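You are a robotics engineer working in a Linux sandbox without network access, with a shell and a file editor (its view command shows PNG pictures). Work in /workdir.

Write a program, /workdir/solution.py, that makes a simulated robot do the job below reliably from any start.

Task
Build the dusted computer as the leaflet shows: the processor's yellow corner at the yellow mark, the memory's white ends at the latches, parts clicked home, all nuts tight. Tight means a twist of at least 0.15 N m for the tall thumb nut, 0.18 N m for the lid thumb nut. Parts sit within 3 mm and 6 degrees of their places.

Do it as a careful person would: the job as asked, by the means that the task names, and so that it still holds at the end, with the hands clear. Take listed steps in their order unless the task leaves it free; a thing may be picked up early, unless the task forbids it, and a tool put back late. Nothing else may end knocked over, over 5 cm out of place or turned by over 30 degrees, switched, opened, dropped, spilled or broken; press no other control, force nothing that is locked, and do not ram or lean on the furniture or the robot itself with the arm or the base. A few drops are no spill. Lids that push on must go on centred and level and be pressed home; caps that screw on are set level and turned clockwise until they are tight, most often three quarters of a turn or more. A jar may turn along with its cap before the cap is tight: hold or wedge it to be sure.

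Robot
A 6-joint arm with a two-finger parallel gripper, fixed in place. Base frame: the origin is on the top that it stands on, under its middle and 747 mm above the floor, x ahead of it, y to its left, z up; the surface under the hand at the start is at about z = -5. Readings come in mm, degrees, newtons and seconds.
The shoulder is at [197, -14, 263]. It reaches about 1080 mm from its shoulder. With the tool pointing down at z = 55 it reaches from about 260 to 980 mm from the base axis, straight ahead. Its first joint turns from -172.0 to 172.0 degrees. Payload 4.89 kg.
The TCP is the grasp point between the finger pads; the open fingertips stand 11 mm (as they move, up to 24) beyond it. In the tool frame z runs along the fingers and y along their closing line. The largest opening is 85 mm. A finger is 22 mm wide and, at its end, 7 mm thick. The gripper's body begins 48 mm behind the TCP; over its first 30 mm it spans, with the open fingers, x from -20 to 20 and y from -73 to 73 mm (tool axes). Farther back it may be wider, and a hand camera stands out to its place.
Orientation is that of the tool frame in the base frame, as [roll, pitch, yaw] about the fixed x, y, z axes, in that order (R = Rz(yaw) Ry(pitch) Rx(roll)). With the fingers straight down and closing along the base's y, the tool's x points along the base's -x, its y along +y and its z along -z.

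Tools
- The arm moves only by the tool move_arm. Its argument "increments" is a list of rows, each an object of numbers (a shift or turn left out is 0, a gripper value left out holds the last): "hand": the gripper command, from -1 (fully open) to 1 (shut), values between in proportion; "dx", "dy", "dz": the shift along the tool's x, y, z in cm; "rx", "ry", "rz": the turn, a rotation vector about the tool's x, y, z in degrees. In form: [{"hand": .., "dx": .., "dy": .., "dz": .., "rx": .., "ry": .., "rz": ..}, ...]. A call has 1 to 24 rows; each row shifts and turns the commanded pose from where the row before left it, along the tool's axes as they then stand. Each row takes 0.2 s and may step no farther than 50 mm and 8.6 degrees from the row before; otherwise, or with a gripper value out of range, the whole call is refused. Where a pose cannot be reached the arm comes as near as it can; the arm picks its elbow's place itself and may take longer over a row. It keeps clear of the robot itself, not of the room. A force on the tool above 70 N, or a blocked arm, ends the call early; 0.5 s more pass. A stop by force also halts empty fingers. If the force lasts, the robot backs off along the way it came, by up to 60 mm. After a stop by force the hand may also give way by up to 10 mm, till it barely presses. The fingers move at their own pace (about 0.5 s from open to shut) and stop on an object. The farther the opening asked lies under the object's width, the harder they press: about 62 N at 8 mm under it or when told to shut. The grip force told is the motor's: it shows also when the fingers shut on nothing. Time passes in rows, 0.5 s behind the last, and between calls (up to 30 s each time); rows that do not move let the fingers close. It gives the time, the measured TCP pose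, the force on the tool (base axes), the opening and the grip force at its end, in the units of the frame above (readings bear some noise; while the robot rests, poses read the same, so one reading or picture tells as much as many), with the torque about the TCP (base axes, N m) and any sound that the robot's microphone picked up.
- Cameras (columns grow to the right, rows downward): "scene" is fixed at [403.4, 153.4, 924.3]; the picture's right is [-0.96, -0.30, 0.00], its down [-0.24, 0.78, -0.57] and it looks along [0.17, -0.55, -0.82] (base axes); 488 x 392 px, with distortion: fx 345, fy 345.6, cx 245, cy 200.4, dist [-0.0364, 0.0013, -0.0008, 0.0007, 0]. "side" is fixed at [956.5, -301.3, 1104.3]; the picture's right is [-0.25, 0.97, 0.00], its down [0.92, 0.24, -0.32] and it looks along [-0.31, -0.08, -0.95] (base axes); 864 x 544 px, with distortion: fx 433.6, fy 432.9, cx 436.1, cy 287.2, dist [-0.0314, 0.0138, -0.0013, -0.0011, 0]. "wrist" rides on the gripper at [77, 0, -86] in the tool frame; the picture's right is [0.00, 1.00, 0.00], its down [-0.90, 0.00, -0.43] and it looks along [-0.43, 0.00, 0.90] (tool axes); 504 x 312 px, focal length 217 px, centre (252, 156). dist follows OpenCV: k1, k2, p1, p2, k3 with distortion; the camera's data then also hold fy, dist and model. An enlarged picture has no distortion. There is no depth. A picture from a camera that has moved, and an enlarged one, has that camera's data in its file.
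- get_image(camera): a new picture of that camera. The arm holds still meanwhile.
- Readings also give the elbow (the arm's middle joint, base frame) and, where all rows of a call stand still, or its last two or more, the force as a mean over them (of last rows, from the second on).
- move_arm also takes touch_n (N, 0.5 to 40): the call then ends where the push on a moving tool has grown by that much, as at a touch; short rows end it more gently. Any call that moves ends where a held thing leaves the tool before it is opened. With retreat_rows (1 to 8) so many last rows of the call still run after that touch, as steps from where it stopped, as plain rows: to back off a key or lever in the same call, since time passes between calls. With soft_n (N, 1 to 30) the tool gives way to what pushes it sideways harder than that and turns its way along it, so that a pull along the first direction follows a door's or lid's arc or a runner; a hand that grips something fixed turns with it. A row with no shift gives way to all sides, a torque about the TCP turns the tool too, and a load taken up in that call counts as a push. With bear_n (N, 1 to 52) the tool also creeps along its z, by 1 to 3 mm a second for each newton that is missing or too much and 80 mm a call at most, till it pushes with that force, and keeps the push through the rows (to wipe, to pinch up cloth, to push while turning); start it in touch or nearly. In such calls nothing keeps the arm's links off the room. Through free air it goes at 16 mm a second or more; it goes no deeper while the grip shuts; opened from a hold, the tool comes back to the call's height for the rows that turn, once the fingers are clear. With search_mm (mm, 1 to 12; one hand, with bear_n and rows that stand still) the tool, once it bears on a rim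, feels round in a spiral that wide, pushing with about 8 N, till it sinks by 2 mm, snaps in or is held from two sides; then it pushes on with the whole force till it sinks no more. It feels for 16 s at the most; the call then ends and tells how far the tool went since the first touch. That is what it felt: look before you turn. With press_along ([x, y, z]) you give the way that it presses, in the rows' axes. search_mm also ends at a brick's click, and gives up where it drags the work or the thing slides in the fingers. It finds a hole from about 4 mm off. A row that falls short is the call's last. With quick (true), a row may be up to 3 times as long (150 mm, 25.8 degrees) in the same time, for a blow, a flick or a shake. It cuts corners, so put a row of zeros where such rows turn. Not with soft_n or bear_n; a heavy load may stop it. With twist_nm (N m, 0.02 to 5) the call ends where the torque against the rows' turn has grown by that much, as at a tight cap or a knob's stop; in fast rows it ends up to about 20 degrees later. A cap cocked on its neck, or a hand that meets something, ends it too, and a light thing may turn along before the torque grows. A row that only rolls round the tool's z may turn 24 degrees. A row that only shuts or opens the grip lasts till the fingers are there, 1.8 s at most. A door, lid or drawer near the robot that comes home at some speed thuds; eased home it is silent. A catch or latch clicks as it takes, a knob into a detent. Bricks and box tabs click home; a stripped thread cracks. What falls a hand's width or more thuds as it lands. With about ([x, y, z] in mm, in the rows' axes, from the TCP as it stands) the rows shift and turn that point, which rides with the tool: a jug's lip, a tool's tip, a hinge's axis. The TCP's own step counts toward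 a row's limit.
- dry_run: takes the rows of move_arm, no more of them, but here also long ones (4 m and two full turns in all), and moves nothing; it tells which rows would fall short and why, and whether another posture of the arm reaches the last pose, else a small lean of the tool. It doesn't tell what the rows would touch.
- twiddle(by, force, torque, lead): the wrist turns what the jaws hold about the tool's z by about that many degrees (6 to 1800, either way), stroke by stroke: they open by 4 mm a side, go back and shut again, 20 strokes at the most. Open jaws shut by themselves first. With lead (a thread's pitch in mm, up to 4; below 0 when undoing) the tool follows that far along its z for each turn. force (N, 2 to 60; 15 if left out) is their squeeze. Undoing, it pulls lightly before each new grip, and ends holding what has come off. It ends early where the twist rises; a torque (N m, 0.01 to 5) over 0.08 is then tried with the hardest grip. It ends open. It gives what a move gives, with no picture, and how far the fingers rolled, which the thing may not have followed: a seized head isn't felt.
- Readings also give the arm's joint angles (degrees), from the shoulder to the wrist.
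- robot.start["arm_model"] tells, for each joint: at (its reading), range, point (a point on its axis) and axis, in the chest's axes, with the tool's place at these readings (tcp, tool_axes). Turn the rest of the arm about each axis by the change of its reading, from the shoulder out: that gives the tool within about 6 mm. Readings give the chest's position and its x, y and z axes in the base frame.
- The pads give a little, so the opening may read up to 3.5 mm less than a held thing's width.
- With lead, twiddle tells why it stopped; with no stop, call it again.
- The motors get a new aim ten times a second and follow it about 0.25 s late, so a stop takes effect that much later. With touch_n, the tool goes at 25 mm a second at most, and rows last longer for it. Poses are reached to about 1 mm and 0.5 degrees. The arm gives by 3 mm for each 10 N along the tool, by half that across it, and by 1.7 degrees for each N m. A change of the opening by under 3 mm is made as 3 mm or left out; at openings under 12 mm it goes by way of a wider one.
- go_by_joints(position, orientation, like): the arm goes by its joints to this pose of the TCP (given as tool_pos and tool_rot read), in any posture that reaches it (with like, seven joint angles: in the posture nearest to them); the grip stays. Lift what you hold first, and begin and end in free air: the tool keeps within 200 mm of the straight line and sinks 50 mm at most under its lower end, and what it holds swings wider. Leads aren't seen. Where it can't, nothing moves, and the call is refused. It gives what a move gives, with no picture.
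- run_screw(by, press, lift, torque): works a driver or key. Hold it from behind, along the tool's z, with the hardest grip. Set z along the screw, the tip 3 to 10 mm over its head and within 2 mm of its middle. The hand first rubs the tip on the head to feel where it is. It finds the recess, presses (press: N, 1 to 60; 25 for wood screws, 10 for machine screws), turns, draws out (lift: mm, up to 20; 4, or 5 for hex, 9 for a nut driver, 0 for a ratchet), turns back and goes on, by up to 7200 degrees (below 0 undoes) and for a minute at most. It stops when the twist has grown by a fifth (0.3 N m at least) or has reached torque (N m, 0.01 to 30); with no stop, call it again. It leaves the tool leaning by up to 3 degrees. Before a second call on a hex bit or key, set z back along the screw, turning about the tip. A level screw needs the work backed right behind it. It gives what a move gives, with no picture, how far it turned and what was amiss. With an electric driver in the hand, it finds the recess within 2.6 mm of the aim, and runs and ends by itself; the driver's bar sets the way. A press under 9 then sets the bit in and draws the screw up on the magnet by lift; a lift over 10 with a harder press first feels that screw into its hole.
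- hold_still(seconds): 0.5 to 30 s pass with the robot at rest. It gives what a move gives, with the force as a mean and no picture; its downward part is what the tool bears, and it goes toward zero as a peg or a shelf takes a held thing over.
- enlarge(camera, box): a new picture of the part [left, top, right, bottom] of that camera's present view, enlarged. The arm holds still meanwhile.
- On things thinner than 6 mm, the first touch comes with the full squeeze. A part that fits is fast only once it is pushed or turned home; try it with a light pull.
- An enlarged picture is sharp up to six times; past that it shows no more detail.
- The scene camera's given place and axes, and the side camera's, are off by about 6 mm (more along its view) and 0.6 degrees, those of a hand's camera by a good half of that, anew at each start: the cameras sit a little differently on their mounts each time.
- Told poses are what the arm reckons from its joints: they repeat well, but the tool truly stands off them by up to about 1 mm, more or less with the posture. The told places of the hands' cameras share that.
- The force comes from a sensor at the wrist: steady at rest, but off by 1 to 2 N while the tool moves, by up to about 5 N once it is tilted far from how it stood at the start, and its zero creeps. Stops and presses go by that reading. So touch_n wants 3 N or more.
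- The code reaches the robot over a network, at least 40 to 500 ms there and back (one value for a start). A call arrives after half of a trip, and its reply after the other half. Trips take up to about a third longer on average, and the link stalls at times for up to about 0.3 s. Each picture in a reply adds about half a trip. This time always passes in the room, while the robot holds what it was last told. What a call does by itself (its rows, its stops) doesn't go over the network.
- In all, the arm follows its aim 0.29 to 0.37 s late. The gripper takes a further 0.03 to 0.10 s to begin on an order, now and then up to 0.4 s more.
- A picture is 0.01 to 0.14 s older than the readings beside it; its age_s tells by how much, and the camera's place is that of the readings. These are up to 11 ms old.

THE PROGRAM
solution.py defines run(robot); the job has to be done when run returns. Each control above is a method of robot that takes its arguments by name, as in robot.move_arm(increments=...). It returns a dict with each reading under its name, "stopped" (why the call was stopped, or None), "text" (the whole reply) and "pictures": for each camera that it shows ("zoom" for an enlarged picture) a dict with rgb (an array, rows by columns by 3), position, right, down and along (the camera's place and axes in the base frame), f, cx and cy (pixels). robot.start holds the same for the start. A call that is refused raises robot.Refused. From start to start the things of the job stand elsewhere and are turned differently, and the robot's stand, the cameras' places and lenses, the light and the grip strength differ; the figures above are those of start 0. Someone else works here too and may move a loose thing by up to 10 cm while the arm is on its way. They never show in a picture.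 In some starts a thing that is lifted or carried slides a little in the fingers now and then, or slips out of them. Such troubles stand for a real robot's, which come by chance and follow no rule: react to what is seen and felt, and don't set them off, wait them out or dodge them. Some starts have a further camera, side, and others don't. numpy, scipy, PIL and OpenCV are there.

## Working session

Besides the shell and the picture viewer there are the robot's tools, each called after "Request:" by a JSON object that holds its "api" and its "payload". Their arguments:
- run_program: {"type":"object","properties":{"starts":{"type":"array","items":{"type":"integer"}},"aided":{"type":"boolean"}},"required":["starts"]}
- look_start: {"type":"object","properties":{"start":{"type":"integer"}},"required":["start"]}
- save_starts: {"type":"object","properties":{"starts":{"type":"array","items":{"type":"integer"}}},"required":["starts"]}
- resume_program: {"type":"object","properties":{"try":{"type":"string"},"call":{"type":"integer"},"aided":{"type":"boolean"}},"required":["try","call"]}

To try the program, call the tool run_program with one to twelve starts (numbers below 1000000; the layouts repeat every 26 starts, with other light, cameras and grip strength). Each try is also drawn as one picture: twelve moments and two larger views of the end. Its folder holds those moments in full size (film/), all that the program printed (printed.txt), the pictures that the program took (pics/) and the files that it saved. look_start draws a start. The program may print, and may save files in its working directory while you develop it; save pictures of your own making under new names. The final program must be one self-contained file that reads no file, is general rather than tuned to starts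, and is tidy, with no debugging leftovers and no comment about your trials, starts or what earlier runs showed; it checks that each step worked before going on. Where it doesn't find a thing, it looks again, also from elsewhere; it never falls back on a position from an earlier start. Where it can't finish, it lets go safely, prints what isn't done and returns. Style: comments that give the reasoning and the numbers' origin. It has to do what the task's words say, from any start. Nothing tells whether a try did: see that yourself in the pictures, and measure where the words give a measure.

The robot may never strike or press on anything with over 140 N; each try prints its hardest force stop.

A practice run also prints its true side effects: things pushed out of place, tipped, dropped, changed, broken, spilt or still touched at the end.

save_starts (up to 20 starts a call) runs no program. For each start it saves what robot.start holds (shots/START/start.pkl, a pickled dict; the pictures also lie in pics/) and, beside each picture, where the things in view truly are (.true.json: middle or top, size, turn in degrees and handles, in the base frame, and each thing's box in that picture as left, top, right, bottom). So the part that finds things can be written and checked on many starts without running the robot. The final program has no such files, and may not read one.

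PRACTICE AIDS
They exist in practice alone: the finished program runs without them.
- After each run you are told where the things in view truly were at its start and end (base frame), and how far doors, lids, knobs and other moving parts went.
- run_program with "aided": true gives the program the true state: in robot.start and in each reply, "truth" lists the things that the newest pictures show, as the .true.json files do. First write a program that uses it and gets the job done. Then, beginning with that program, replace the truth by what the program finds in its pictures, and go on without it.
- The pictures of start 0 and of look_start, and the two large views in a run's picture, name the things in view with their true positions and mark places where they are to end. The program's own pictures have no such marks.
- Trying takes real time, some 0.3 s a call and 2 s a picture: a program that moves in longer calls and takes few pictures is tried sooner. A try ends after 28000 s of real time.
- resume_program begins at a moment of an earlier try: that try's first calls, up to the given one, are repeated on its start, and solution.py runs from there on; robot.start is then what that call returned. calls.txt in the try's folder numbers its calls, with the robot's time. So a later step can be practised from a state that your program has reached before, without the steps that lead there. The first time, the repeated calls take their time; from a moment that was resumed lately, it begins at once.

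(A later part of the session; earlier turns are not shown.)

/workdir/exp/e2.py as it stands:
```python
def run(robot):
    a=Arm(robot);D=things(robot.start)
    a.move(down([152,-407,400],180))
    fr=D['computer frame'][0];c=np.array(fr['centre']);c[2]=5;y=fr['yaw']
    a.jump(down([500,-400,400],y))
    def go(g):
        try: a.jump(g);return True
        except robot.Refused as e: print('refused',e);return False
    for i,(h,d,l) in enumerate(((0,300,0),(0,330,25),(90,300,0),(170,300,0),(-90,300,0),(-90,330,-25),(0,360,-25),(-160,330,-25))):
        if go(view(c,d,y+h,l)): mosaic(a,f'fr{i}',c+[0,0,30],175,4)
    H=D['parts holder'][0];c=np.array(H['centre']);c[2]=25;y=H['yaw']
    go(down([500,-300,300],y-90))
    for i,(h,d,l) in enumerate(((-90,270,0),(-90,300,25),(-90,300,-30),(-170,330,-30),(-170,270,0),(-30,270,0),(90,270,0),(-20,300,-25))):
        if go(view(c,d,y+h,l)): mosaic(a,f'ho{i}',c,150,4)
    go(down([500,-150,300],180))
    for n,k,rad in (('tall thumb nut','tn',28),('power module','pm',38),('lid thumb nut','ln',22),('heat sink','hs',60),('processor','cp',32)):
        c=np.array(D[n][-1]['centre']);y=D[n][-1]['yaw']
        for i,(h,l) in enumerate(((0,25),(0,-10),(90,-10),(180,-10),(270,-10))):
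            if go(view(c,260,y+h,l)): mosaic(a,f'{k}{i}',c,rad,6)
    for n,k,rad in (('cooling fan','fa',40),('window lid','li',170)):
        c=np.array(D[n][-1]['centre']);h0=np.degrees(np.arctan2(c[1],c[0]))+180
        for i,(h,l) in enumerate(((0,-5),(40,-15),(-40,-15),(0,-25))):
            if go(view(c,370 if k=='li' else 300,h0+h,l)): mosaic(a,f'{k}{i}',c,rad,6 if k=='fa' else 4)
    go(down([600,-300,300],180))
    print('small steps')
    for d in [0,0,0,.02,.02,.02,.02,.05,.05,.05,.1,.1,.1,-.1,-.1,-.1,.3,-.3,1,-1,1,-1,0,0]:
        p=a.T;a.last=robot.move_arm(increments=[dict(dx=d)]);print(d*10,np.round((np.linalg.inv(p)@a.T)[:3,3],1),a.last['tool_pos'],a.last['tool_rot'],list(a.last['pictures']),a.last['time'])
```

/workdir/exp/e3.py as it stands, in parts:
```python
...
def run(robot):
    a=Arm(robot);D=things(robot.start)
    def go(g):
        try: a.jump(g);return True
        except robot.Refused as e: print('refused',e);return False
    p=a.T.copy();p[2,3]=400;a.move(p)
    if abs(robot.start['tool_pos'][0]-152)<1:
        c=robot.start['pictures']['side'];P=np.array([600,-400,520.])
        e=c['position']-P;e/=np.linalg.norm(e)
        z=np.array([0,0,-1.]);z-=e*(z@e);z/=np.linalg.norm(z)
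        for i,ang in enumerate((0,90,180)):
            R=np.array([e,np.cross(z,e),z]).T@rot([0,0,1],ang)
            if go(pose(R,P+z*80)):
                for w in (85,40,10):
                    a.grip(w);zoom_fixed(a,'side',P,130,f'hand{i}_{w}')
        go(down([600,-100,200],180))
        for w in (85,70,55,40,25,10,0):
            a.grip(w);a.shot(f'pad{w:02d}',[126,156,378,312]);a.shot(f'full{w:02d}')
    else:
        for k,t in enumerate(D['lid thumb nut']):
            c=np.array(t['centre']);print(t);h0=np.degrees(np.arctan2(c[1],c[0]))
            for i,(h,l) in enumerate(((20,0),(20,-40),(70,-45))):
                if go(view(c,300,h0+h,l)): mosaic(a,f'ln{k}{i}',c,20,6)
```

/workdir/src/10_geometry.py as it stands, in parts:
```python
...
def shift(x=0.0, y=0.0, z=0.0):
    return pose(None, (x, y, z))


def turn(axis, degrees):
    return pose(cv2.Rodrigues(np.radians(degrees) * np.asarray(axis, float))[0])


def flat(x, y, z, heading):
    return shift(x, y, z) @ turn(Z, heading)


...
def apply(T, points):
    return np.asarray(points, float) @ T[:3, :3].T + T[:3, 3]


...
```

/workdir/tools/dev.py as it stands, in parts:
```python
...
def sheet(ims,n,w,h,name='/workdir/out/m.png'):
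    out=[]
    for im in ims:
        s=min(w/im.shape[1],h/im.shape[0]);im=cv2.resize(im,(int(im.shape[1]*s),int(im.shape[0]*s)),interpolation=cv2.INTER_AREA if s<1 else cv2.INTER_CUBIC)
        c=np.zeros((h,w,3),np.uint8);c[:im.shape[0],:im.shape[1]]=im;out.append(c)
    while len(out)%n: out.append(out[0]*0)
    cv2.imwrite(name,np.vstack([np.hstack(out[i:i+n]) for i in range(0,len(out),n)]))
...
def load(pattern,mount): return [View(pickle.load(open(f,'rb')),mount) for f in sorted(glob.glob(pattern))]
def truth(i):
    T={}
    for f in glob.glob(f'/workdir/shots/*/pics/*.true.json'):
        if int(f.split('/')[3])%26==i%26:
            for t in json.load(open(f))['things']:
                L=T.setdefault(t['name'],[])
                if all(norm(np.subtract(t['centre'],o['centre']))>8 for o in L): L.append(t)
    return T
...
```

```bash
cd /workdir && cat src/50_things.py src/60_arm.py tools/dev.py
```

```text
# ------------------------------------------------------------------ things
# Sizes are those of the kit, measured in close-up pictures. Each part's own
# frame has z up as it is built in, with the origin under its middle.

def frame_shape():
    s = Shape(3)
    s.box(0, 0, 259.6, 199.6, 0, 7, top_only=True)
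    s.box(-25, 0, 170, 170, 14, 16, top_only=True)  # main board
    for i, j in CORNERS:
        s.rod(120 * i, 90 * j, 6, 8, 90)  # post
        if i == j:
            s.rod(120 * i, 90 * j, 3, 90, 103)  # stud for the lid
        corner = np.array([-40 + 22 * i, 18 + 22 * j, 24])  # guide of the processor's socket
        s.line(corner, corner - 10 * i * X)
        s.line(corner, corner - 10 * j * Y)
    s.box(-40, 18, 44, 44, 16, 20.9)  # processor's socket
    s.rect(-40, 18, 33.9, 33.9, 20.9)
    s.rect(-40, 18, 13.8, 13.8, 20.9)
    for y in (-26, 62):
        s.rod(-40, y, 2, 26, 42.6)  # stud for the heat sink
    for x in (18, 44):
        s.box(x, 14, 8.3, 136, 16, 24.4)  # memory slot
        s.box(x, -56.6, 8.1, 5.2, 16, 25.8)  # its latch
    s.box(-60, -70, 31.8, 8.3, 16, 24.5)  # card slot
    s.box(22, -75, 55.8, 13.8, 16, 27)  # power socket
    s.box(94, 0, 14.1, 107, 8, 32)  # drive bay
    for y, width, top in ((-31, 17.8, 31.7), (-6, 16, 41.8), (18, 16, 41.8), (50, 31.8, 27.7)):
        s.box(-101.4, y, 19, width, 16, top, top_only=True)  # port
    for k in range(7):
        s.rod(-82, 12 * k - 20, 2.8, 16, 23.7, top_only=True)  # capacitor
    s.spot("green", *lattice((-8, 2), (-45, -15, 20, 60), (16,)), (-60, -45, 16), (-30, -60, 16), (-65, 70, 16))
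    s.spot("dark", *lattice((72, 116), (-68, 0, 68), (8,)), *lattice((-70, 0), (-93, 93), (8,)), (-121, -55, 8))
    s.spot("pale", (-101, -31, 32), (-101, -6, 42), (-101, 18, 42), (-101, 52, 28), (8, -75, 25), (36, -75, 25))
    s.spot("gold", (-52, 18, 21), (-28, 18, 21), (-40, 6, 21), (-40, 30, 21), (-68, -70, 23), (-52, -70, 23))
    return s


def holder_shape():
    s = Shape(3)
    s.box(0, 0, 249.4, 149.4, 0, 16)
    s.rect(90, -35, 10.6, 53, 16)
    s.solid(90, 40, 27, 27, 16, 25)  # the processor's pedestal
    s.spot("pale", *lattice((5, 55, 115), (-66, 66), (16,)), (60, 0, 16), (115, 0, 16), (-25, -68, 16), (-25, 68, 16))
    s.spot("red", *lattice((-104, -64), (-40, 5, 55), (34,)))
    s.spot("blue", (30, -20, 50), (30, 10, 50))
    return s


def leaflet_shape():
    s = Shape(8)
    foot, top = np.array([0, -96.5, 5.7]), np.array([0, 53, 265.6])
    s.loop([foot - 209.5 * X, foot + 209.5 * X, top + 209.5 * X, top - 209.5 * X])
    s.spot("pale", *[foot + k * (top - foot) + x * X for x in np.linspace(-195, 195, 7) for k in (0.04, 0.3, 0.6)])
    s.spot("ground", *lattice((-190, -95, 0, 95, 190), (-112,), (0,)), *lattice((-228, 228), (-100,), (0,)))
    return s


def leaflet_bulk():
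    """The sloping leaflet as a stair of boxes, and the wall that it stands before."""
    s = Shape(1)
    for k in range(1, 9):
        front = -100 + 150 * (k - 1) / 8
        s.solid(0, (front + 100) / 2, 430, 100 - front, 0, 272 * k / 8)
    s.solid(0, 400, 3000, 300, 0, 1500)
    return s


def stand_shape():
    """The robot's own plate, mast and first joint, in the base frame."""
    s = Shape(1)
    s.solid(20, -48, 275, 350, -20, 102)
    s.solid(-80, -175, 80, 80, 0, 1200, True)
    s.solid(60, 0, 160, 160, 0, 340, True)
    return s


def processor_shape():
    s = Shape(1)
    s.box(0, 0, 37.4, 37.4, 0, 1.9)
    s.box(0, 0, 32.8, 32.8, 1.9, 4.7)
    s.line((-15.8, -4.3, 4.7), (-4.3, -15.8, 4.7))
    s.spot("gold", (-13, -13, 4.7), (-13.5, -10, 4.7), (-10, -13.5, 4.7))
    s.spot("pale", (0, 0, 4.7), (12, 12, 4.7), (12, -12, 4.7), (-12, 12, 4.7))
    s.spot("green", *lattice((-17.8, 17.8), (-10, 10), (1.9,)), *lattice((-10, 10), (-17.8, 17.8), (1.9,)))
    return s


def sink_shape():
    s = Shape(1.2)
    s.box(0, 0, 51.8, 52, 0, 24.1)
    s.box(0, 0, 17.9, 103.4, 0, 2.9)
    for y in (-44, 44):
        s.ring(0, y, 2.77, 2.9)
    for i, j in CORNERS:
        s.rod(20 * i, 20 * j, 1.55, 24.1, 28.8)
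    s.spot("grey", *lattice((-20, 0, 20), (-20, 0, 20), (24,)), *lattice((-5, 5), (-48, -38, 38, 48), (3,)))
    s.spot("ground", *lattice((-20, 20), (-45, 45), (0,)), *lattice((-36, 36), (-15, 15), (0,)), (0, 60, 0), (0, -60, 0))
    return s


def fan_shape():
    s = Shape(1.2)
    s.box(0, 0, 49.9, 49.9, 0, 13.8)
    s.ring(0, 0, 22.5, 13.8)
    s.ring(0, 0, 8.5, 13.8)
    for i, j in CORNERS:
        s.ring(20 * i, 20 * j, 2, 13.8)
    s.spot("pale", (0, 0, 14), *lattice((-3.5, 3.5), (-3.5, 3.5), (14,)))
    s.spot("dark", *lattice((-21, 21), (-17, 17), (14,)), *lattice((-17, 17), (-21, 21), (14,)))
    s.spot("ground", (34, 0, 0), (-34, 0, 0), (0, 34, 0), (0, -34, 0))
    return s


def tall_nut_shape():
    s = Shape(1)
    s.rod(0, 0, 12.45, 26, 36.9)
    s.rod(0, 0, 7, 0, 26)
    s.ring(0, 0, 2.2, 0)
    s.ring(0, 0, 2.2, 36.9)
    for x, y in ((1, 0), (0.7, 0.72), (0.7, -0.72), (-1, 0)):
        s.spot("gold", (7 * x, 7 * y, 4), (7 * x, 7 * y, 15), (12.5 * x, 12.5 * y, 31))
    s.spot("gold", (6, 0, 37), (-6, 0, 37))
    s.spot("ground", *lattice((0,), (-12, 12), (3, 14)), (0, 0, -7), (0, 0, 45), (0, 19, 31), (0, -19, 31))
    return s


def lid_nut_shape():
    s = Shape(1)
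    s.rod(0, 0, 14, 4.2, 15)
    s.solid(0, 0, 16, 16, 0, 4.2, True)
    s.ring(0, 0, 3.2, 15)
    s.spot("blue", *lattice((-7, 7), (-7, 7), (15,)), (10, 0, 15), (-10, 0, 15), (0, 10, 15), (0, -10, 15))
    s.spot("ground", *lattice((-16, 16), (-16, 16), (6,)), (22, 0, 6), (-22, 0, 6), (0, 22, 6), (0, -22, 6))
    return s


def memory_shape():
    s = Shape(1.2)
    s.box(0, 0, 6.9, 132.6, 5, 33.8)
    s.solid(0, 0, 1.4, 132.6, 0, 5)
    s.loop([(-3.45, -52, 5), (-3.45, -52, 33.8), (3.45, -52, 33.8), (3.45, -52, 5)])
    s.spot("red", *lattice((0,), (-46, -20, 10, 40, 56, 62), (33.8,)), *lattice((-3.5, 3.5), (-40, 10, 60), (25,)))
    s.spot("pale", (0, -57, 33.8), (0, -62, 33.8), (3.5, -59, 25), (-3.5, -59, 25))
    return s


def card_shape():
    s = Shape(1.2)
    s.box(0, 0, 69.5, 4.9, 8, 49.7)
    s.box(-26, 0, 17.8, 11.7, 26, 42.2)  # port
    s.solid(0, 0, 25, 1.6, 0, 8)
    s.spot("blue", *lattice((-28, 0, 28), (0,), (49.7,)), *lattice((0, 26), (-2.5, 2.5), (20, 34)))
    s.spot("grey", *lattice((-30, -22), (-5.9, 5.9), (34,)), *lattice((-26,), (-4.3, 4.3), (42.2,)))
    return s


def power_shape():
    s = Shape(1)
    s.box(0, 0, 51.1, 8.4, 0, 12)
    s.box(0, 0, 48, 10, 12, 35.9)
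    s.spot("orange", *lattice((-19, 0, 19), (-5, 5), (17, 31)), (-15, 0, 36), (15, 0, 36))
    s.spot("pale", *lattice((-20, 0, 20), (-4.2, 4.2), (6,)))
    s.spot("ground", (0, 0, 45), (0, 0, -9), (32, 0, 24), (-32, 0, 24))
    return s


def drive_shape():
    s = Shape(1.5)
    s.box(0, 0, 7, 99.8, 0, 69.9)
    for x in (-3.5, 3.5):
        s.loop([(x, -35, 27.6), (x, 35, 27.6), (x, 35, 63.7), (x, -35, 63.7)])  # label
    s.spot("grey", *lattice((0,), (-40, 0, 40), (70,)), *lattice((-3.5, 3.5), (-43, 43), (20, 60)))
    s.spot("pale", *lattice((-3.5, 3.5), (-31, 31), (44, 60)))
    return s


def lid_shape():
    s = Shape(2.5)
    s.box(0, 0, 259.5, 199.5, 0, 4)
    s.rect(0, 0, 211.8, 156, 4)  # window
    s.box(0, 0, 78, 15, 4.5, 26.5)  # handle
    for k in (-1, 1):
        s.ring(120 * k, 90 * k, 3.8, 4)
    s.spot("dark", *lattice((0, -28, 28), (0,), (26.5,)), *lattice((-118, 118), (-60, 0, 60), (4,)),
           *lattice((-100, -50, 0, 50, 100), (-89, 89), (4,)))
    s.spot("ground", *lattice((-80, 0, 80), (-55, 55), (4,)))
    return s


def fingertip(opening):
    """How far the fingertips stand beyond the TCP: they swing on links 57 mm long."""
    return np.sqrt(57.15 ** 2 - (opening / 2 - 4.9) ** 2) - 32.4


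def finger_links(opening):
    """One finger's links as (from, to) in the tool's y and z, with their half width in x."""
    knuckle = np.array([opening / 2 + 7.5, fingertip(opening) - 43])
    joint = knuckle + (17.5, -7)
    return ((knuckle, np.array([13, -77]), 19.5), (knuckle, joint, 14),
            (joint, np.array([60, -65 - opening / 4]), 13))


def hand_shape(opening):
    """The fingers as the hand's camera sees them, in the tool frame."""
    s = Shape(1)
    tip = fingertip(opening)
    for side in (-1, 1):
        s.solid(0, side * (opening / 2 + 3.6), 22, 7.2, tip - 37.5, tip)
        s.solid(0, side * (opening / 2 + 10.5), 15, 7.5, tip - 40, tip - 5.5)
        for a, b, half_width in finger_links(opening):
            for y, z in np.linspace(a, b, 2 + int(norm(b - a) / 15)):
                s.solid(0, side * y, 2 * half_width, 17, z - 9, z + 9)
    return s


@lru_cache(maxsize=None)
def hand_balls(opening):
    """The hand as balls (x, y, z, radius) in the tool frame."""
    tip = fingertip(opening)
    finger = [lattice((-7.5, 0, 7.5), (opening / 2 + 3.5,), tip - np.arange(3.5, 38, 7.5), (3.5,)),
              lattice((-3.5, 3.5), (opening / 2 + 10.5,), tip - np.arange(10, 38, 8), (3.5,))]
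    for a, b, half_width in finger_links(opening):
        for y, z in np.linspace(a, b, 2 + int(norm(b - a) / 12)):
            finger.append(lattice((7 - half_width, half_width - 7), (y,), (z,), (7,)))
    finger = np.vstack(finger)
    body = [lattice((0,), (-26, 0, 26), (-80, -95), (17,)), lattice((0,), (-12, 12), (-63,), (16,)),
            lattice((0,), (0,), (-122, -145), (42,)), lattice((-42,), (-9, 9), (-95, -108), (18,)),
            [(81, 0, -97, 22), (55, 0, -112, 10)]]  # palm, motor, its side box, camera on its bracket
    return np.vstack([finger, finger * (1, -1, 1, 1), *body])


# --------------------------------------------------------------------- arm

class Trouble(Exception):
    """A step did not work."""


MOST_ROWS, ROW_MM, ROW_DEGREES = 24, 45, 8  # within move_arm's limits
OPEN = 85


class Arm:
    """The robot's controls in terms of poses, and its latest readings."""

    def __init__(self, robot):
        self.robot = robot
        self.kinematics = Kinematics(robot.start)
        self.sounds = ""
        self._note(robot.start)
        self.wide = robot.start["pictures"]["wrist"]
        self.told_lens = inv(self.tool) @ camera_pose(self.wide)
        self.mount = Mount()

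    def _note(self, reply):
        self.reply = reply
        self.tool = pose(Rotation.from_euler("xyz", reply["tool_rot"], degrees=True).as_matrix(), reply["tool_pos"])
        self.opening, self.force = reply["grip_width"], np.array(reply["ft_force"])
        self.stopped = reply["stopped"]

    def call(self, control, **arguments):
        self._note(getattr(self.robot, control)(**arguments))

    @property
    def lens(self):
        """The hand camera's true pose in the tool frame."""
        return self.told_lens @ self.mount.error

    def follow(self, poses, **options):
        """Run through poses, one row each; False if the move was stopped."""
        rows, last = [], self.tool
        for T in poses:
            step = to_twist(inv(last) @ T) * (0.1, 0.1, 0.1, 1, 1, 1)
            rows.append(dict(zip(("dx", "dy", "dz", "rx", "ry", "rz"), step.tolist())))
            last = T
        for first in range(0, len(rows), MOST_ROWS):
            self.call("move_arm", increments=rows[first:first + MOST_ROWS], **options)
            if self.stopped:
                return False
        return True

    def line(self, goal, pace=ROW_MM, **options):
        """Go straight to a pose by pace mm a row."""
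        distance, angle = apart(self.tool, goal)
        count = int(max(distance / pace, angle / min(ROW_DEGREES, pace / 2))) + 1
        return self.follow([blend(self.tool, goal, (k + 1) / count) for k in range(count)], **options)

    def rest(self, seconds=0.5):
        self.call("hold_still", seconds=seconds)

    def jaws(self, opening):
        self.call("move_arm", increments=[{"hand": float(np.clip(1 - 2 * opening / OPEN, -1, 1))}])

    def picture(self, box=None):
        """A view from the hand's camera, enlarged to a box if one is given."""
        if box is None:
            picture = self.robot.get_image(camera="wrist")["pictures"]["wrist"]
        else:
            picture = self.robot.enlarge(camera="wrist", box=[int(round(v)) for v in box])["pictures"]["zoom"]
        # The arm still creeps when a move reports, so the picture tells its pose better.
        self.tool = camera_pose(picture) @ inv(self.told_lens)
        return View(picture, self.mount, [(hand_shape(self.opening), self.tool)])

    def close_up(self, points):
        """A view enlarged as far as it still shows the points (six times at most)."""
        size = np.array(self.wide["rgb"].shape[1::-1])
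        local = apply(inv(self.tool @ self.lens), points)
        pixels = np.clip(size / 2 + self.wide["f"] * local[:, :2] / np.maximum(local[:, 2:], 1), 0, size)
        half = size / 2 * np.clip((np.ptp(pixels, axis=0) / size).max(), 1 / 6, 1)
        if half[0] > 0.45 * size[0]:
            return self.picture()
        middle = np.clip((pixels.min(0) + pixels.max(0)) / 2, half, size - half)
        return self.picture(np.r_[middle - half, middle + half])

    def panorama(self):
        """The part of the view that the fingers leave free, in six enlarged tiles."""
        width, height = np.array(self.wide["rgb"].shape[1::-1]) / 3
        return [self.picture((i * width, j * height, (i + 1) * width, (j + 1) * height))
                for j in range(2) for i in range(3)]


import pickle,sys,glob,cv2,numpy as np,json,time,itertools
from scipy.spatial.transform import Rotation
np.set_printoptions(suppress=True,precision=2,linewidth=170)
for f in sorted(glob.glob('/workdir/src/*.py')): exec(compile(open(f).read(),f,'exec'))
def overlay(view,items,others=(),crop=True,sc=1,pad=25):
    im=view.rgb[...,::-1];im=(255*np.clip(im/max(60,np.percentile(im,99.5)),0,1)**.8).astype(np.uint8)
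    im=cv2.resize(im,None,fx=sc,fy=sc,interpolation=cv2.INTER_CUBIC);A=[]
    for shape,T in items:
        _,px,_=view.outline(shape,T,others);A.append(px*sc)
        for u,v in px*sc-.5: cv2.circle(im,(int(u*16),int(v*16)),12,(255,0,255),-1,cv2.LINE_AA,4)
    A=np.vstack(A)
    if crop and len(A):
        lo=np.maximum(A.min(0)-pad,0).astype(int);hi=(A.max(0)+pad).astype(int);im=im[lo[1]:hi[1],lo[0]:hi[0]]
    return im
def sheet(ims,n,w,h,name='/workdir/out/m.png'):
    out=[]
    for im in ims:
        s=min(w/im.shape[1],h/im.shape[0]);im=cv2.resize(im,(int(im.shape[1]*s),int(im.shape[0]*s)),interpolation=cv2.INTER_AREA if s<1 else cv2.INTER_CUBIC)
        c=np.zeros((h,w,3),np.uint8);c[:im.shape[0],:im.shape[1]]=im;out.append(c)
    while len(out)%n: out.append(out[0]*0)
    cv2.imwrite(name,np.vstack([np.hstack(out[i:i+n]) for i in range(0,len(out),n)]))
def fit_params(views,build,p0,T,doubt,mount=None,reaches=(2,1.5,1,.7,.5,.5),others=(),fitf=False,sig=2):
    "fit pose + shape parameters (+ mount). build(**params)->Shape"
    keys=list(p0);n=len(keys);f0=[v.focal for v in views]
    x=np.r_[np.zeros(6),to_twist(mount.error) if mount else np.zeros(6),0,[p0[k] for k in keys]].astype(float);x0=x.copy();x0[6:12]=0
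    D=np.r_[doubt,MOUNT_DOUBT,1 if fitf else 1e-4,np.full(n,sig)]
    counts=[];orig=Shape._shares
    def mk(x,record=False):
        it=iter(counts)
        def sh(self,l,least):
            if record: r=orig(self,l,least);counts.append(r);return r
            return next(it)
        if record: counts.clear()
        Shape._shares=sh
        try:
            s=build(**dict(zip(keys,x[13:])));P=T@from_twist(x[:6])
            if mount: mount.error=from_twist(x[6:12])
            for v,f in zip(views,f0): v.focal=f*(1+x[12]/100)
            return s,P,[s.outline(apply(inv(P),v.camera[:3,3]))[0] for v in views]
        finally: Shape._shares=orig
    for reach in reaches:
        s,P,allp=mk(x,True);M=[]
        for k,v in enumerate(views):
            for m in match_edges([v],s,P,reach,others):
                from scipy.spatial import cKDTree
                M.append((k,cKDTree(allp[k]).query(m[1])[1],m))
        def res(x):
            s,P,allp=mk(x);return np.concatenate([((views[k].project(allp[k][i],P)-m[3])*m[2]).sum(1) for k,i,m in M])
        r=res(x);J=np.array([(res(x+d)-r)/.01 for d in .01*np.eye(len(x))]).T
        w=np.concatenate([m[4] for k,i,m in M]);wd=np.concatenate([np.full(len(i),m[5]) for k,i,m in M])
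        for _ in range(5):
            t=w/(1+(r/(.35*wd))**2)**2/(.35*wd)**2
            st=-np.linalg.solve(J.T@(t[:,None]*J)+np.diag(D**-2.),J.T@(t*r)+(x-x0)/D**2);x=x+st;r=r+J@st
    s,P,_=mk(x,True)
    print('pose',to_twist(P),'yaw %.2f'%bearing(P[:3,0]),'up',P[:3,2].round(4)*57.3,'support %.2f'%np.mean((abs(r)<1)&(w>.15)),'med %.2f'%np.median(abs(r)),*(('mount',x[6:12],'f',x[12]) if mount else ()))
    print(', '.join(f'{k}={v:.2f}' for k,v in zip(keys,x[13:])))
    return s,P
def load(pattern,mount): return [View(pickle.load(open(f,'rb')),mount) for f in sorted(glob.glob(pattern))]
def truth(i):
    T={}
    for f in glob.glob(f'/workdir/shots/*/pics/*.true.json'):
        if int(f.split('/')[3])%26==i%26:
            for t in json.load(open(f))['things']:
                L=T.setdefault(t['name'],[])
                if all(norm(np.subtract(t['centre'],o['centre']))>8 for o in L): L.append(t)
    return T
def start(i): return pickle.load(open(f'/workdir/shots/{i}/start.pkl','rb'))
```

```bash
cd /workdir && cat exp/base.py exp/e4.py tools/lay.py tools/reach.py tools/m.py; python3 tools/lay.py 0 1 2; ls runs runs/008_start1 shots/0/pics
```

```text
import numpy as np, pickle, time, cv2
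from scipy.spatial.transform import Rotation as Rot
def pose(R,p):
    T=np.eye(4);T[:3,:3]=R;T[:3,3]=p;return T
def rot(axis,deg): return Rot.from_rotvec(np.radians(deg)*np.asarray(axis,float)).as_matrix()
def tool_of(r): return pose(Rot.from_euler('xyz',r['tool_rot'],degrees=True).as_matrix(),r['tool_pos'])
def down(p,heading,lean=0):
    "tool x (camera side) towards heading; lean>0 tips fingers towards heading"
    return pose(rot([0,0,1],heading)@np.diag([1.,-1,-1])@rot([0,1,0],lean),p)
class Kin:
    def __init__(s,start):
        m=start['arm_model'];s.idx=[0,1,3,4,5,6]
        o=np.array(start['chest position'])
        s.at=np.array(m['at']);s.rng=np.array(m['range']);s.pt=np.array(m['point'])+o;s.ax=np.array(m['axis'],float)
        s.T0=tool_of(start)
    def fk(s,q):
        T=np.eye(4);P=[];A=[]
        for i in s.idx:
            a=s.ax[i]/np.linalg.norm(s.ax[i])
            P.append(T[:3,:3]@s.pt[i]+T[:3,3]);A.append(T[:3,:3]@a)
            R=rot(a,q[i]-s.at[i]);T=T@pose(R,s.pt[i]-R@s.pt[i])
        return T@s.T0,np.array(P),np.array(A)
class Arm:
    def __init__(s,robot):
        s.r=robot;s.last=robot.start;s.shots=[]
    @property
    def T(s): return tool_of(s.last)
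    def rows(s,goal,step=45,turn=8,n=None):
        T=s.T;d=goal[:3,3]-T[:3,3];rv=Rot.from_matrix(T[:3,:3].T@goal[:3,:3]).as_rotvec()
        n=n or max(1,int(np.ceil(max(np.linalg.norm(d)/step,np.degrees(np.linalg.norm(rv))/turn))))
        out=[];R=T[:3,:3]
        for i in range(n):
            l=R.T@d/n/10;w=np.degrees(rv)/n
            out.append(dict(dx=l[0],dy=l[1],dz=l[2],rx=w[0],ry=w[1],rz=w[2]));R=R@Rot.from_rotvec(rv/n).as_matrix()
        return [{k:float(v) for k,v in r.items()} for r in out]
    def move(s,goal,step=45,turn=8,**kw):
        rows=s.rows(goal,step,turn)
        for i in range(0,len(rows),24):
            t=time.time();s.last=s.r.move_arm(increments=rows[i:i+24],**kw)
            if s.last['stopped']: break
        s.say('move',goal,t)
    def say(s,w,goal,t):
        T=s.T
        print(w,'t',s.last['time'],'real %.1f'%(time.time()-t),'pos',s.last['tool_pos'],'err',np.round(T[:3,3]-goal[:3,3],2),np.round(np.degrees(Rot.from_matrix(goal[:3,:3].T@T[:3,:3]).as_rotvec()),2),'F',s.last['ft_force'],'w',s.last['grip_width'],s.last['stopped'] or '')
    def jump(s,goal,like=None):
        t=time.time()
        kw={} if like is None else dict(like=list(map(float,like)))
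        s.last=s.r.go_by_joints(position=[float(v) for v in goal[:3,3]],orientation=[float(v) for v in Rot.from_matrix(goal[:3,:3]).as_euler('xyz',degrees=True)],**kw)
        s.say('jump',goal,t);print('   q',s.last['joint angles'])
    def grip(s,w):
        s.last=s.r.move_arm(increments=[dict(hand=float(np.clip(1-2*w/85,-1,1)))]);print('grip',w,s.last['grip_width'],s.last['grasp_force'],s.last['time'])
    def shot(s,name,box=None,cam='wrist'):
        t=time.time()
        r=s.r.get_image(camera=cam) if box is None else s.r.enlarge(camera=cam,box=[int(v) for v in box])
        p=dict(list(r['pictures'].values())[0]);p['tool']=s.T;p['name']=name;p['truth']=r.get('truth');p['width']=s.last['grip_width'];p['q']=s.last['joint angles']
        cv2.imwrite(name+'.png',p['rgb'][...,::-1]);pickle.dump(p,open(name+'.pkl','wb'))
        print('shot',name,p['rgb'].shape,p['f'],p['cx'],p['cy'],'real %.1f'%(time.time()-t))
        return p
    def zoom_at(s,name,P,times):
        T=s.T;c=T[:3,:3].T@(np.asarray(P)-T[:3,3])-[77,0,-86]
        z=c@[-.43,0,.903];u=252+217*c[1]/z;v=156+217*(c@[-.903,0,-.43])/z
        w,h=504/times,312/times
        l=np.clip(u-w/2,0,504-w);t=np.clip(v-h/2,0,312-h)
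        return s.shot(name,[round(l),round(t),round(l+w),round(t+h)])
def view(P,dist,heading,lean=0,off=0):
    "tool pose whose camera axis (turned by off deg towards tool z) passes through P"
    T=down([0,0,0],heading,lean);R=T[:3,:3]
    a=np.radians(25.5-off)
    T[:3,3]=np.asarray(P)-R@(np.array([77,0,-86])+dist*np.array([-np.sin(a),0,np.cos(a)]));return T
def things(r):
    D={}
    for t in r['truth']: D.setdefault(t['name'],[]).append(t)
    return D
def mosaic(a,name,P,rad,times=4):
    "tiles of zooms stitched into one picture that covers a ball round P"
    T=a.T;R=T[:3,:3];pts=np.asarray(P)+np.array([[x,y,z] for x in(-1,0,1) for y in(-1,0,1) for z in (0,)])*rad*np.array([1,1,1])/np.maximum(1,np.linalg.norm(np.array([[x,y,0] for x in(-1,0,1) for y in(-1,0,1)]),axis=1))[:,None]
    c=(pts-T[:3,3])@R-[77,0,-86];z=c@[-.43,0,.903];u=252+217*c[:,1]/z;v=156+217*(c@[-.903,0,-.43])/z
    w,h=504//times,312//times
    nu=min(times,int(np.ceil((u.max()-u.min())/w)));nv=min(times,int(np.ceil((v.max()-v.min())/h)))
    u0=int(np.clip((u.max()+u.min()-nu*w)/2,0,504-nu*w));v0=int(np.clip((v.max()+v.min()-nv*h)/2,0,312-nv*h))
    rows=[];first=None
    for j in range(nv):
        row=[]
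        for i in range(nu):
            r=a.r.enlarge(camera='wrist',box=[u0+i*w,v0+j*h,u0+(i+1)*w,v0+(j+1)*h]);p=r['pictures']['zoom']
            if first is None: first=dict(p)
            else: assert abs(first['cx']-504*i-p['cx'])<.2 and abs(first['cy']-312*j-p['cy'])<.2,(first['cx'],first['cy'],p['cx'],p['cy'],i,j)
            row.append(p['rgb'])
        rows.append(np.hstack(row))
    first.update(rgb=np.vstack(rows),tool=T,name=name,truth=r.get('truth'),width=a.last['grip_width'],q=a.last['joint angles'])
    cv2.imwrite(name+'.png',first['rgb'][...,::-1]);pickle.dump(first,open(name+'.pkl','wb'));print('mosaic',name,nu,nv)
def run(robot):
    import builtins
    global print
    log=open('log.txt','w');print=lambda *a: builtins.print(*a,file=log,flush=True)
    a=Arm(robot);D=things(robot.start)
    def go(g):
        try: a.jump(g);return True
        except robot.Refused as e: print('refused',e);return False
    p=a.T.copy();p[2,3]=430;a.move(p)
    a.shot('scene',cam='scene')
    c=np.array(D['computer frame'][0]['centre']);c[2]=0;h0=np.degrees(np.arctan2(c[1],c[0]-60))
    zoom_fixed(a,'scene',c,200,'scenez')
    r=np.hypot(c[0]-60,c[1]);e=np.array([60,0,0])+(c-[60,0,0])*np.clip(r,480,620)/r+[0,0,540]
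    for i,(h,l) in enumerate(((60,15),(180,15),(280,15))):
        T=down([0,0,0],h0+h,l);T[:3,3]=e-T[:3,:3]@[77,0,-86]
        if go(T):
            for j in range(2):
                for k in range(3): a.shot(f's{i}_{j}{k}',[168*k,104*j,168*k+168,104*j+104])
def zoom_fixed(a,cam,P,rad,name):
    c=a.r.start['pictures'][cam];d=np.asarray(P)-c['position'];z=d@c['along'];u=c['cx']+c['f']*(d@c['right'])/z;v=c['cy']+c['f']*(d@c['down'])/z;r=c['f']*rad/z
    H,W=c['rgb'].shape[:2]
    a.shot(name,[max(0,u-r),max(0,v-r),min(W,u+r),min(H,v+r)],cam)
import pickle,json,glob
import numpy as np
import sys
for i in map(int,sys.argv[1:]):
    s=pickle.load(open(f'shots/{i}/start.pkl','rb'))
    T={}
    for f in glob.glob(f'shots/{i}/pics/*.true.json'):
        for t in json.load(open(f))['things']:
            T[(t['name'],tuple(t['centre']))]=t
    print('==',i,list(s['pictures']),s['tool_pos'],s['tool_rot'],s['joint angles'], [(c,p['rgb'].shape[:2],p['f'],list(map(int,p['position']))) for c,p in s['pictures'].items()])
    print('   '+'; '.join(f"{k[0][:9]} {int(k[1][0])},{int(k[1][1])},{int(k[1][2])} y{t['yaw']:.0f} t{t['tilt']}" for k,t in sorted(T.items())))
exec(open('/workdir/tools/dev.py').read())
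def truth(i):
    T={}
    for f in glob.glob(f'/workdir/shots/{i}/pics/*.true.json'):
        for t in json.load(open(f))['things']: T[(t['name'],tuple(t['centre']))]=t
    return list(T.values())
for i in range(26):
    s=pickle.load(open(f'shots/{i}/start.pkl','rb'));K=Kinematics(s);out=[]
    for t in truth(i):
        n=t['name'];c=t['centre'];r=np.hypot(c[0]-60,c[1])
        if r<900 or n not in('window lid','heat sink','cooling fan'): continue
        res=[]
        for off in (0,12,25):
            best=None
            for lean in range(0,70,2):
                for h in (0,90,180,270):
                    tip={'window lid':24 if h%180==0 else 13,'heat sink':21,'cooling fan':21}[n];gz={'window lid':18,'heat sink':15,'cooling fan':11}[n]
                    T=flat(c[0],c[1],t['foot_top_z'][0]+gz,t['yaw']+h)@shift(-off)@turn(X,180)@turn(Y,lean)@shift(z=-(tip-5))
                    q=K.solve(T)
                    if q and q[1]>2 and not best: best=(lean,h%180,int(q[0][6]))
            res.append(best)
        out.append(f"{n[:4]} r{r:.0f} a{wrap(t['yaw']-bearing([c[0]-60,c[1]]),180):.0f} "+' '.join('-' if b is None else '%d/%d/%d'%b for b in res))
    print(i,' | '.join(out))
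print(vars(K))
import sys,cv2,numpy as np
# usage: m.py ncols scale files...
n=int(sys.argv[1]);sc=float(sys.argv[2]);ims=[]
for f in sys.argv[3:]:
    im=cv2.imread(f)
    if ims: im=cv2.resize(im,ims[0].shape[1::-1],interpolation=cv2.INTER_CUBIC if sc>=1 else cv2.INTER_AREA)
    else: im=cv2.resize(im,None,fx=sc,fy=sc,interpolation=cv2.INTER_CUBIC if sc>=1 else cv2.INTER_AREA)
    g=np.percentile(im,99.5); im=(255*np.clip(im/max(g,60),0,1)**0.8).astype(np.uint8)
    cv2.putText(im,f.split('/')[-1][:-4],(4,14),0,0.45,(0,255,255),1);ims.append(im)
while len(ims)%n: ims.append(ims[0]*0)
cv2.imwrite('/workdir/out/m.png',np.vstack([np.hstack(ims[i:i+n]) for i in range(0,len(ims),n)]))
== 0 ['scene', 'wrist', 'side'] [152.0, -406.7, 306.4] [-180.0, 0.0, 180.0] [-96.0, -10.0, 0.0, 119.9, 109.8, 90.0, -96.0] [('scene', (392, 488), 345.0, [403, 153, 924]), ('wrist', (312, 504), 216.8, [75, -406, 392]), ('side', (544, 864), 433.6, [956, -301, 1104])]
   computer  602,-449,47 y127 t0; cooling f 913,-514,2 y-162 t0; heat sink 782,-345,10 y-52 t0; leaflet 374,-582,128 y138 t0; lid thumb 450,-83,3 y-10 t0; lid thumb 500,-36,3 y118 t0; memory st 424,-259,15 y133 t3; memory st 451,-289,15 y133 t3; network c 359,-190,23 y43 t3; parts hol 380,-213,8 y133 t0; power mod 522,-114,1 y109 t90; processor 290,-174,22 y133 t0; solid sta 394,-227,33 y133 t0; tall thum 547,-182,6 y-175 t78; tall thum 598,-137,6 y117 t78; window li 843,-692,9 y127 t0
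== 1 ['scene', 'wrist', 'side'] [342.9, -389.5, 329.9] [-180.0, 0.0, 180.0] [-70.2, -1.6, 0.0, 108.8, 107.2, 90.0, -70.2] [('scene', (392, 488), 509.8, [1606, 576, 947]), ('wrist', (312, 504), 216.8, [266, -389, 416]), ('side', (544, 864), 618.3, [562, 42, 1120])]
   computer  760,-185,42 y177 t0; cooling f 877,-11,-3 y-80 t0; heat sink 1056,8,6 y89 t0; lid thumb 433,-141,-2 y132 t0; lid thumb 508,-14,-2 y-172 t0; memory st 541,-252,10 y-175 t3; memory st 581,-248,10 y-175 t3; network c 446,-260,18 y95 t3; parts hol 477,-257,3 y-175 t0; power mod 427,-64,-4 y-100 t90; processor 391,-305,18 y-175 t0; solid sta 497,-256,28 y-175 t0; tall thum 564,-37,1 y131 t78; tall thum 570,-128,1 y151 t78; window li 1083,-194,4 y111 t0
== 2 ['scene', 'wrist', 'side'] [557.9, -296.6, 293.5] [180.0, 0.1, -180.0] [-44.2, 13.3, 0.0, 97.8, 111.2, 90.0, -44.2] [('scene', (392, 488), 363.2, [1416, 178, 735]), ('wrist', (312, 504), 216.8, [481, -297, 379]), ('side', (544, 864), 584.0, [540, 105, 1055])]
   computer  719,-219,48 y177 t0; cooling f 927,-150,3 y-178 t0; heat sink 1070,-8,11 y85 t0; leaflet 811,-497,129 y176 t0; lid thumb 385,-30,4 y-102 t0; lid thumb 458,-106,4 y-158 t0; memory st 472,-235,16 y174 t3; memory st 512,-239,16 y174 t3; network c 377,-226,24 y84 t3; parts hol 408,-229,9 y174 t0; power mod 540,-80,2 y74 t90; processor 315,-260,23 y174 t0; solid sta 428,-231,34 y174 t0; tall thum 484,12,7 y-94 t78; tall thum 615,8,7 y85 t78; window li 1079,-196,10 y94 t0
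runs:
003_start0
004_start0
005_start0
006_start0
006_start17
006_start20
008_start1
008_start11
008_start17
008_start18
008_start20
008_start24
008_start25
008_start3
008_start6
008_start8

runs/008_start1:
calls.txt
film
film.png
log.txt
pics
printed.txt
s0_00.pkl
s0_00.png
s0_01.pkl
s0_01.png
s0_02.pkl
s0_02.png
s0_10.pkl
s0_10.png
s0_11.pkl
s0_11.png
s0_12.pkl
s0_12.png
s1_00.pkl
s1_00.png
s1_01.pkl
s1_01.png
s1_02.pkl
s1_02.png
s1_10.pkl
s1_10.png
s1_11.pkl
s1_11.png
s1_12.pkl
s1_12.png
s2_00.pkl
s2_00.png
s2_01.pkl
s2_01.png
s2_02.pkl
s2_02.png
s2_10.pkl
s2_10.png
s2_11.pkl
s2_11.png
s2_12.pkl
s2_12.png
scene.pkl
scene.png
scenez.pkl
scenez.png
solution.py

shots/0/pics:
000_scene.json
000_scene.png
000_scene.true.json
000_side.json
000_side.png
000_side.true.json
000_wrist.json
000_wrist.png
000_wrist.true.json
```

View /workdir/start0/pics/000_scene.png

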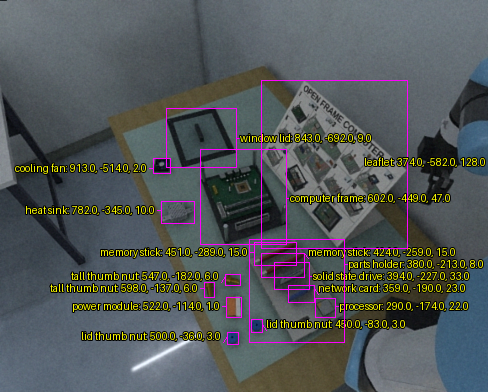

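View /workdir/start0/pics/000_side.png

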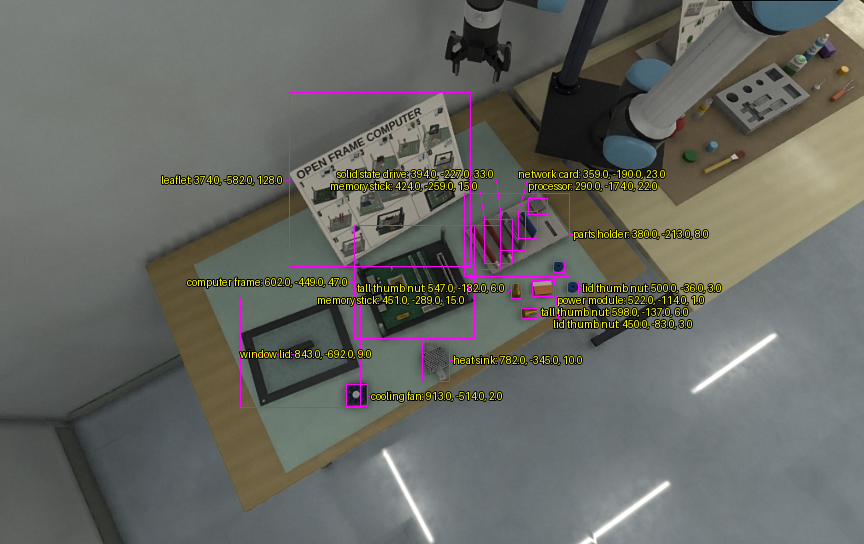

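```bash
cd /workdir && cat > /tmp/a.py <<'E'
exec(open('/workdir/tools/dev.py').read())
print(json.dumps(truth(0)['tall thumb nut'][0])); print(list(truth(0)))
import matplotlib
E
python3 /tmp/a.py; cat > tools/plan.py <<'E'
exec(open('/workdir/tools/dev.py').read())
S={'computer frame':(260,200),'cooling fan':(50,50),'heat sink':(52,104),'leaflet':(420,193),'lid thumb nut':(28,28),'parts holder':(250,150),'power module':(51,36),'tall thumb nut':(37,25),'window lid':(260,200)}
ims=[]
for i in range(26):
    im=np.full((300,260,3),255,np.uint8);P=lambda p:(np.c_[p[:,0]+50,750-p[:,1]-300]/5).astype(np.int32)
    cv2.circle(im,tuple(P(np.array([[60,0]]))[0].tolist()),926//5,(200,200,200));cv2.circle(im,tuple(P(np.array([[60,0]]))[0].tolist()),20,(0,0,0))
    for n,L in truth(i).items():
        if n in S:
            for t in L:
                T=flat(*t['centre'],t['yaw']);c={'computer frame':(0,130,0),'window lid':(0,0,0),'leaflet':(180,180,180),'lid thumb nut':(255,0,0),'power module':(0,120,255),'tall thumb nut':(0,160,160)}.get(n,(120,0,120))
                cv2.polylines(im,[P(apply(T,[(a*S[n][0]/2,b*S[n][1]/2,0) for a,b in CORNERS]))],True,c,1,cv2.LINE_AA)
                if S[n][0]>200: cv2.polylines(im,[P(apply(T,[(0,0,0),(60,0,0)]))],False,c,1,cv2.LINE_AA)
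    cv2.putText(im,str(i),(4,20),0,.6,(0,0,255),1);ims.append(im)
sheet(ims,7,260,300)
E
python3 tools/plan.py
```

```text
{"name": "tall thumb nut", "centre": [547.0, -182.0, 6.0], "size": [25.0, 25.0, 37.0], "yaw": -175.0, "tilt": 78, "foot_top_z": [-10.0, 22.0], "box": [390, 226, 403, 245]}
['computer frame', 'processor', 'heat sink', 'window lid', 'tall thumb nut', 'cooling fan', 'memory stick', 'network card', 'power module', 'solid state drive', 'lid thumb nut', 'leaflet', 'parts holder']Traceback (most recent call last):
  File "/tmp/a.py", line 3, in <module>
    import matplotlib
ModuleNotFoundError: No module named 'matplotlib'
```

View /workdir/out/m.png

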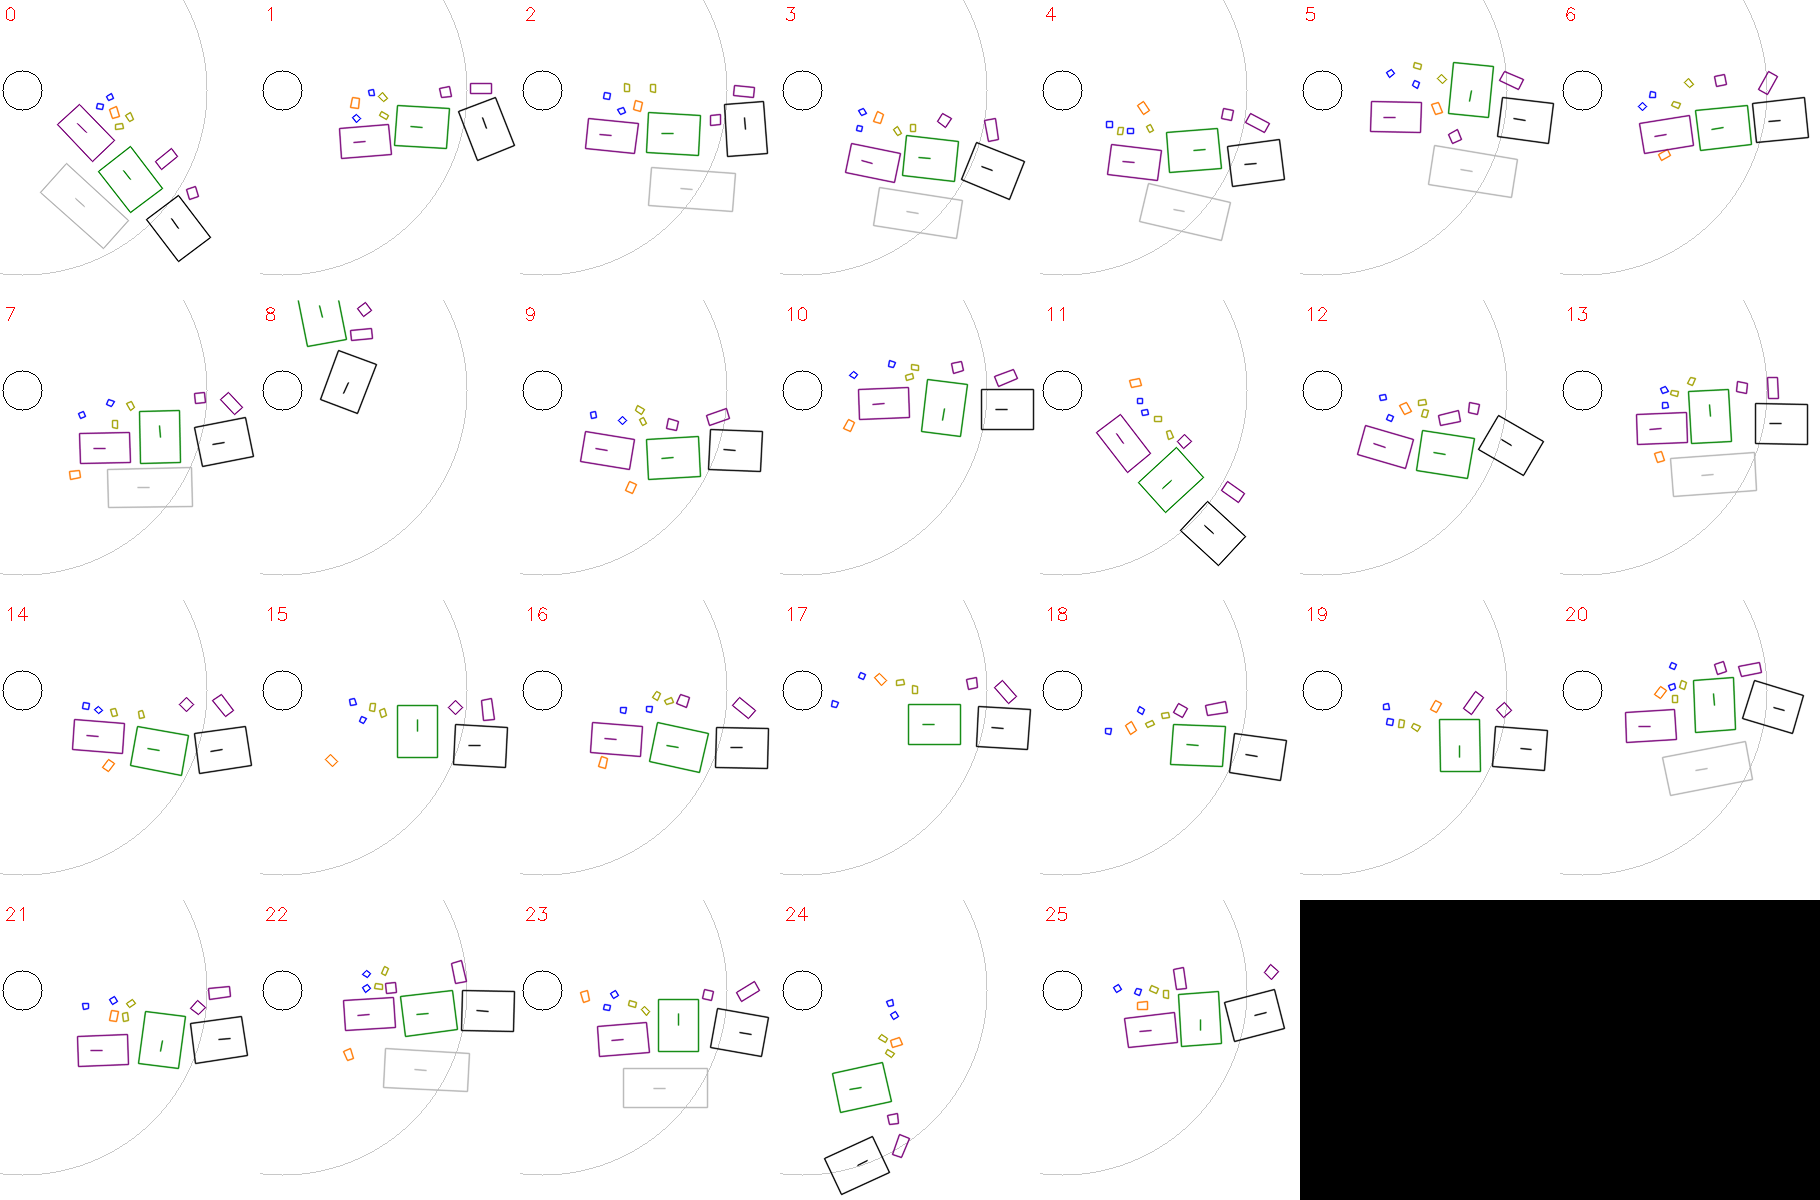

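```bash
cd /workdir && cat >> tools/dev.py <<'E'

def stitched(i,k,verbose=False):
    P=[[pickle.load(open(f'/workdir/runs/008_start{i}/s{k}_{r}{c}.pkl','rb')) for c in range(3)] for r in range(2)]
    I=[[p['rgb'].astype(np.float32)+.5 for p in row] for row in P];A=[np.ones(6)];b=[np.zeros(3)]
    for r in range(2):
        for c in range(3):
            for r2,c2 in ((r,c+1),(r+1,c)):
                if r2<2 and c2<3:
                    u,v=(I[r][c][:,-1],I[r2][c2][:,0]) if r2==r else (I[r][c][-1],I[r2][c2][0])
                    a=np.zeros(6);a[r*3+c]=1;a[r2*3+c2]=-1;A.append(a);b.append(np.median(np.log(v/u),0))
    g=np.exp(np.linalg.lstsq(np.array(A),np.array(b),rcond=None)[0])
    if verbose: print(i,k,g.T.round(2).tolist())
    p=dict(P[0][0]);p['rgb']=np.clip(np.vstack([np.hstack([I[r][c]*g[r*3+c] for c in range(3)]) for r in range(2)]),0,255).astype(np.uint8)
    p['truth']=[t for row in P for q in row for t in q['truth']]
    return p
def true_pose(t):
    n=t['name'];c=t['centre'];T=flat(*c,t['yaw'])
    if n=='tall thumb nut' and t['tilt']>45: return T@turn(Y,-78)@shift(z=-18.5)
    if n=='power module' and t['tilt']>45: return T@turn(X,90)@shift(z=-18)
    return T@shift(z=-t['size'][2]/2)
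E
cat > /tmp/a.py <<'E'
exec(open('/workdir/tools/dev.py').read())
ims=[]
for i in (1,3,6,8,11,17,18,20,24,25):
    p=stitched(i,2,i<7);ims.append(np.clip(p['rgb'][...,::-1]*1.4,0,255).astype(np.uint8))
sheet(ims,2,900,372)
E
python3 /tmp/a.py
```

```text
1 2 [[1.02, 1.06, 1.0, 0.92, 1.01, 1.0], [1.01, 1.07, 0.99, 0.92, 1.01, 1.01], [1.01, 1.06, 1.0, 0.93, 1.0, 1.0]]
3 2 [[0.88, 0.96, 1.06, 1.02, 1.02, 1.06], [0.88, 0.96, 1.06, 1.01, 1.02, 1.07], [0.88, 0.97, 1.06, 1.01, 1.02, 1.07]]
6 2 [[1.01, 1.03, 0.94, 1.02, 1.02, 0.99], [1.01, 1.03, 0.94, 1.02, 1.02, 0.99], [1.01, 1.03, 0.93, 1.02, 1.02, 0.99]]
```

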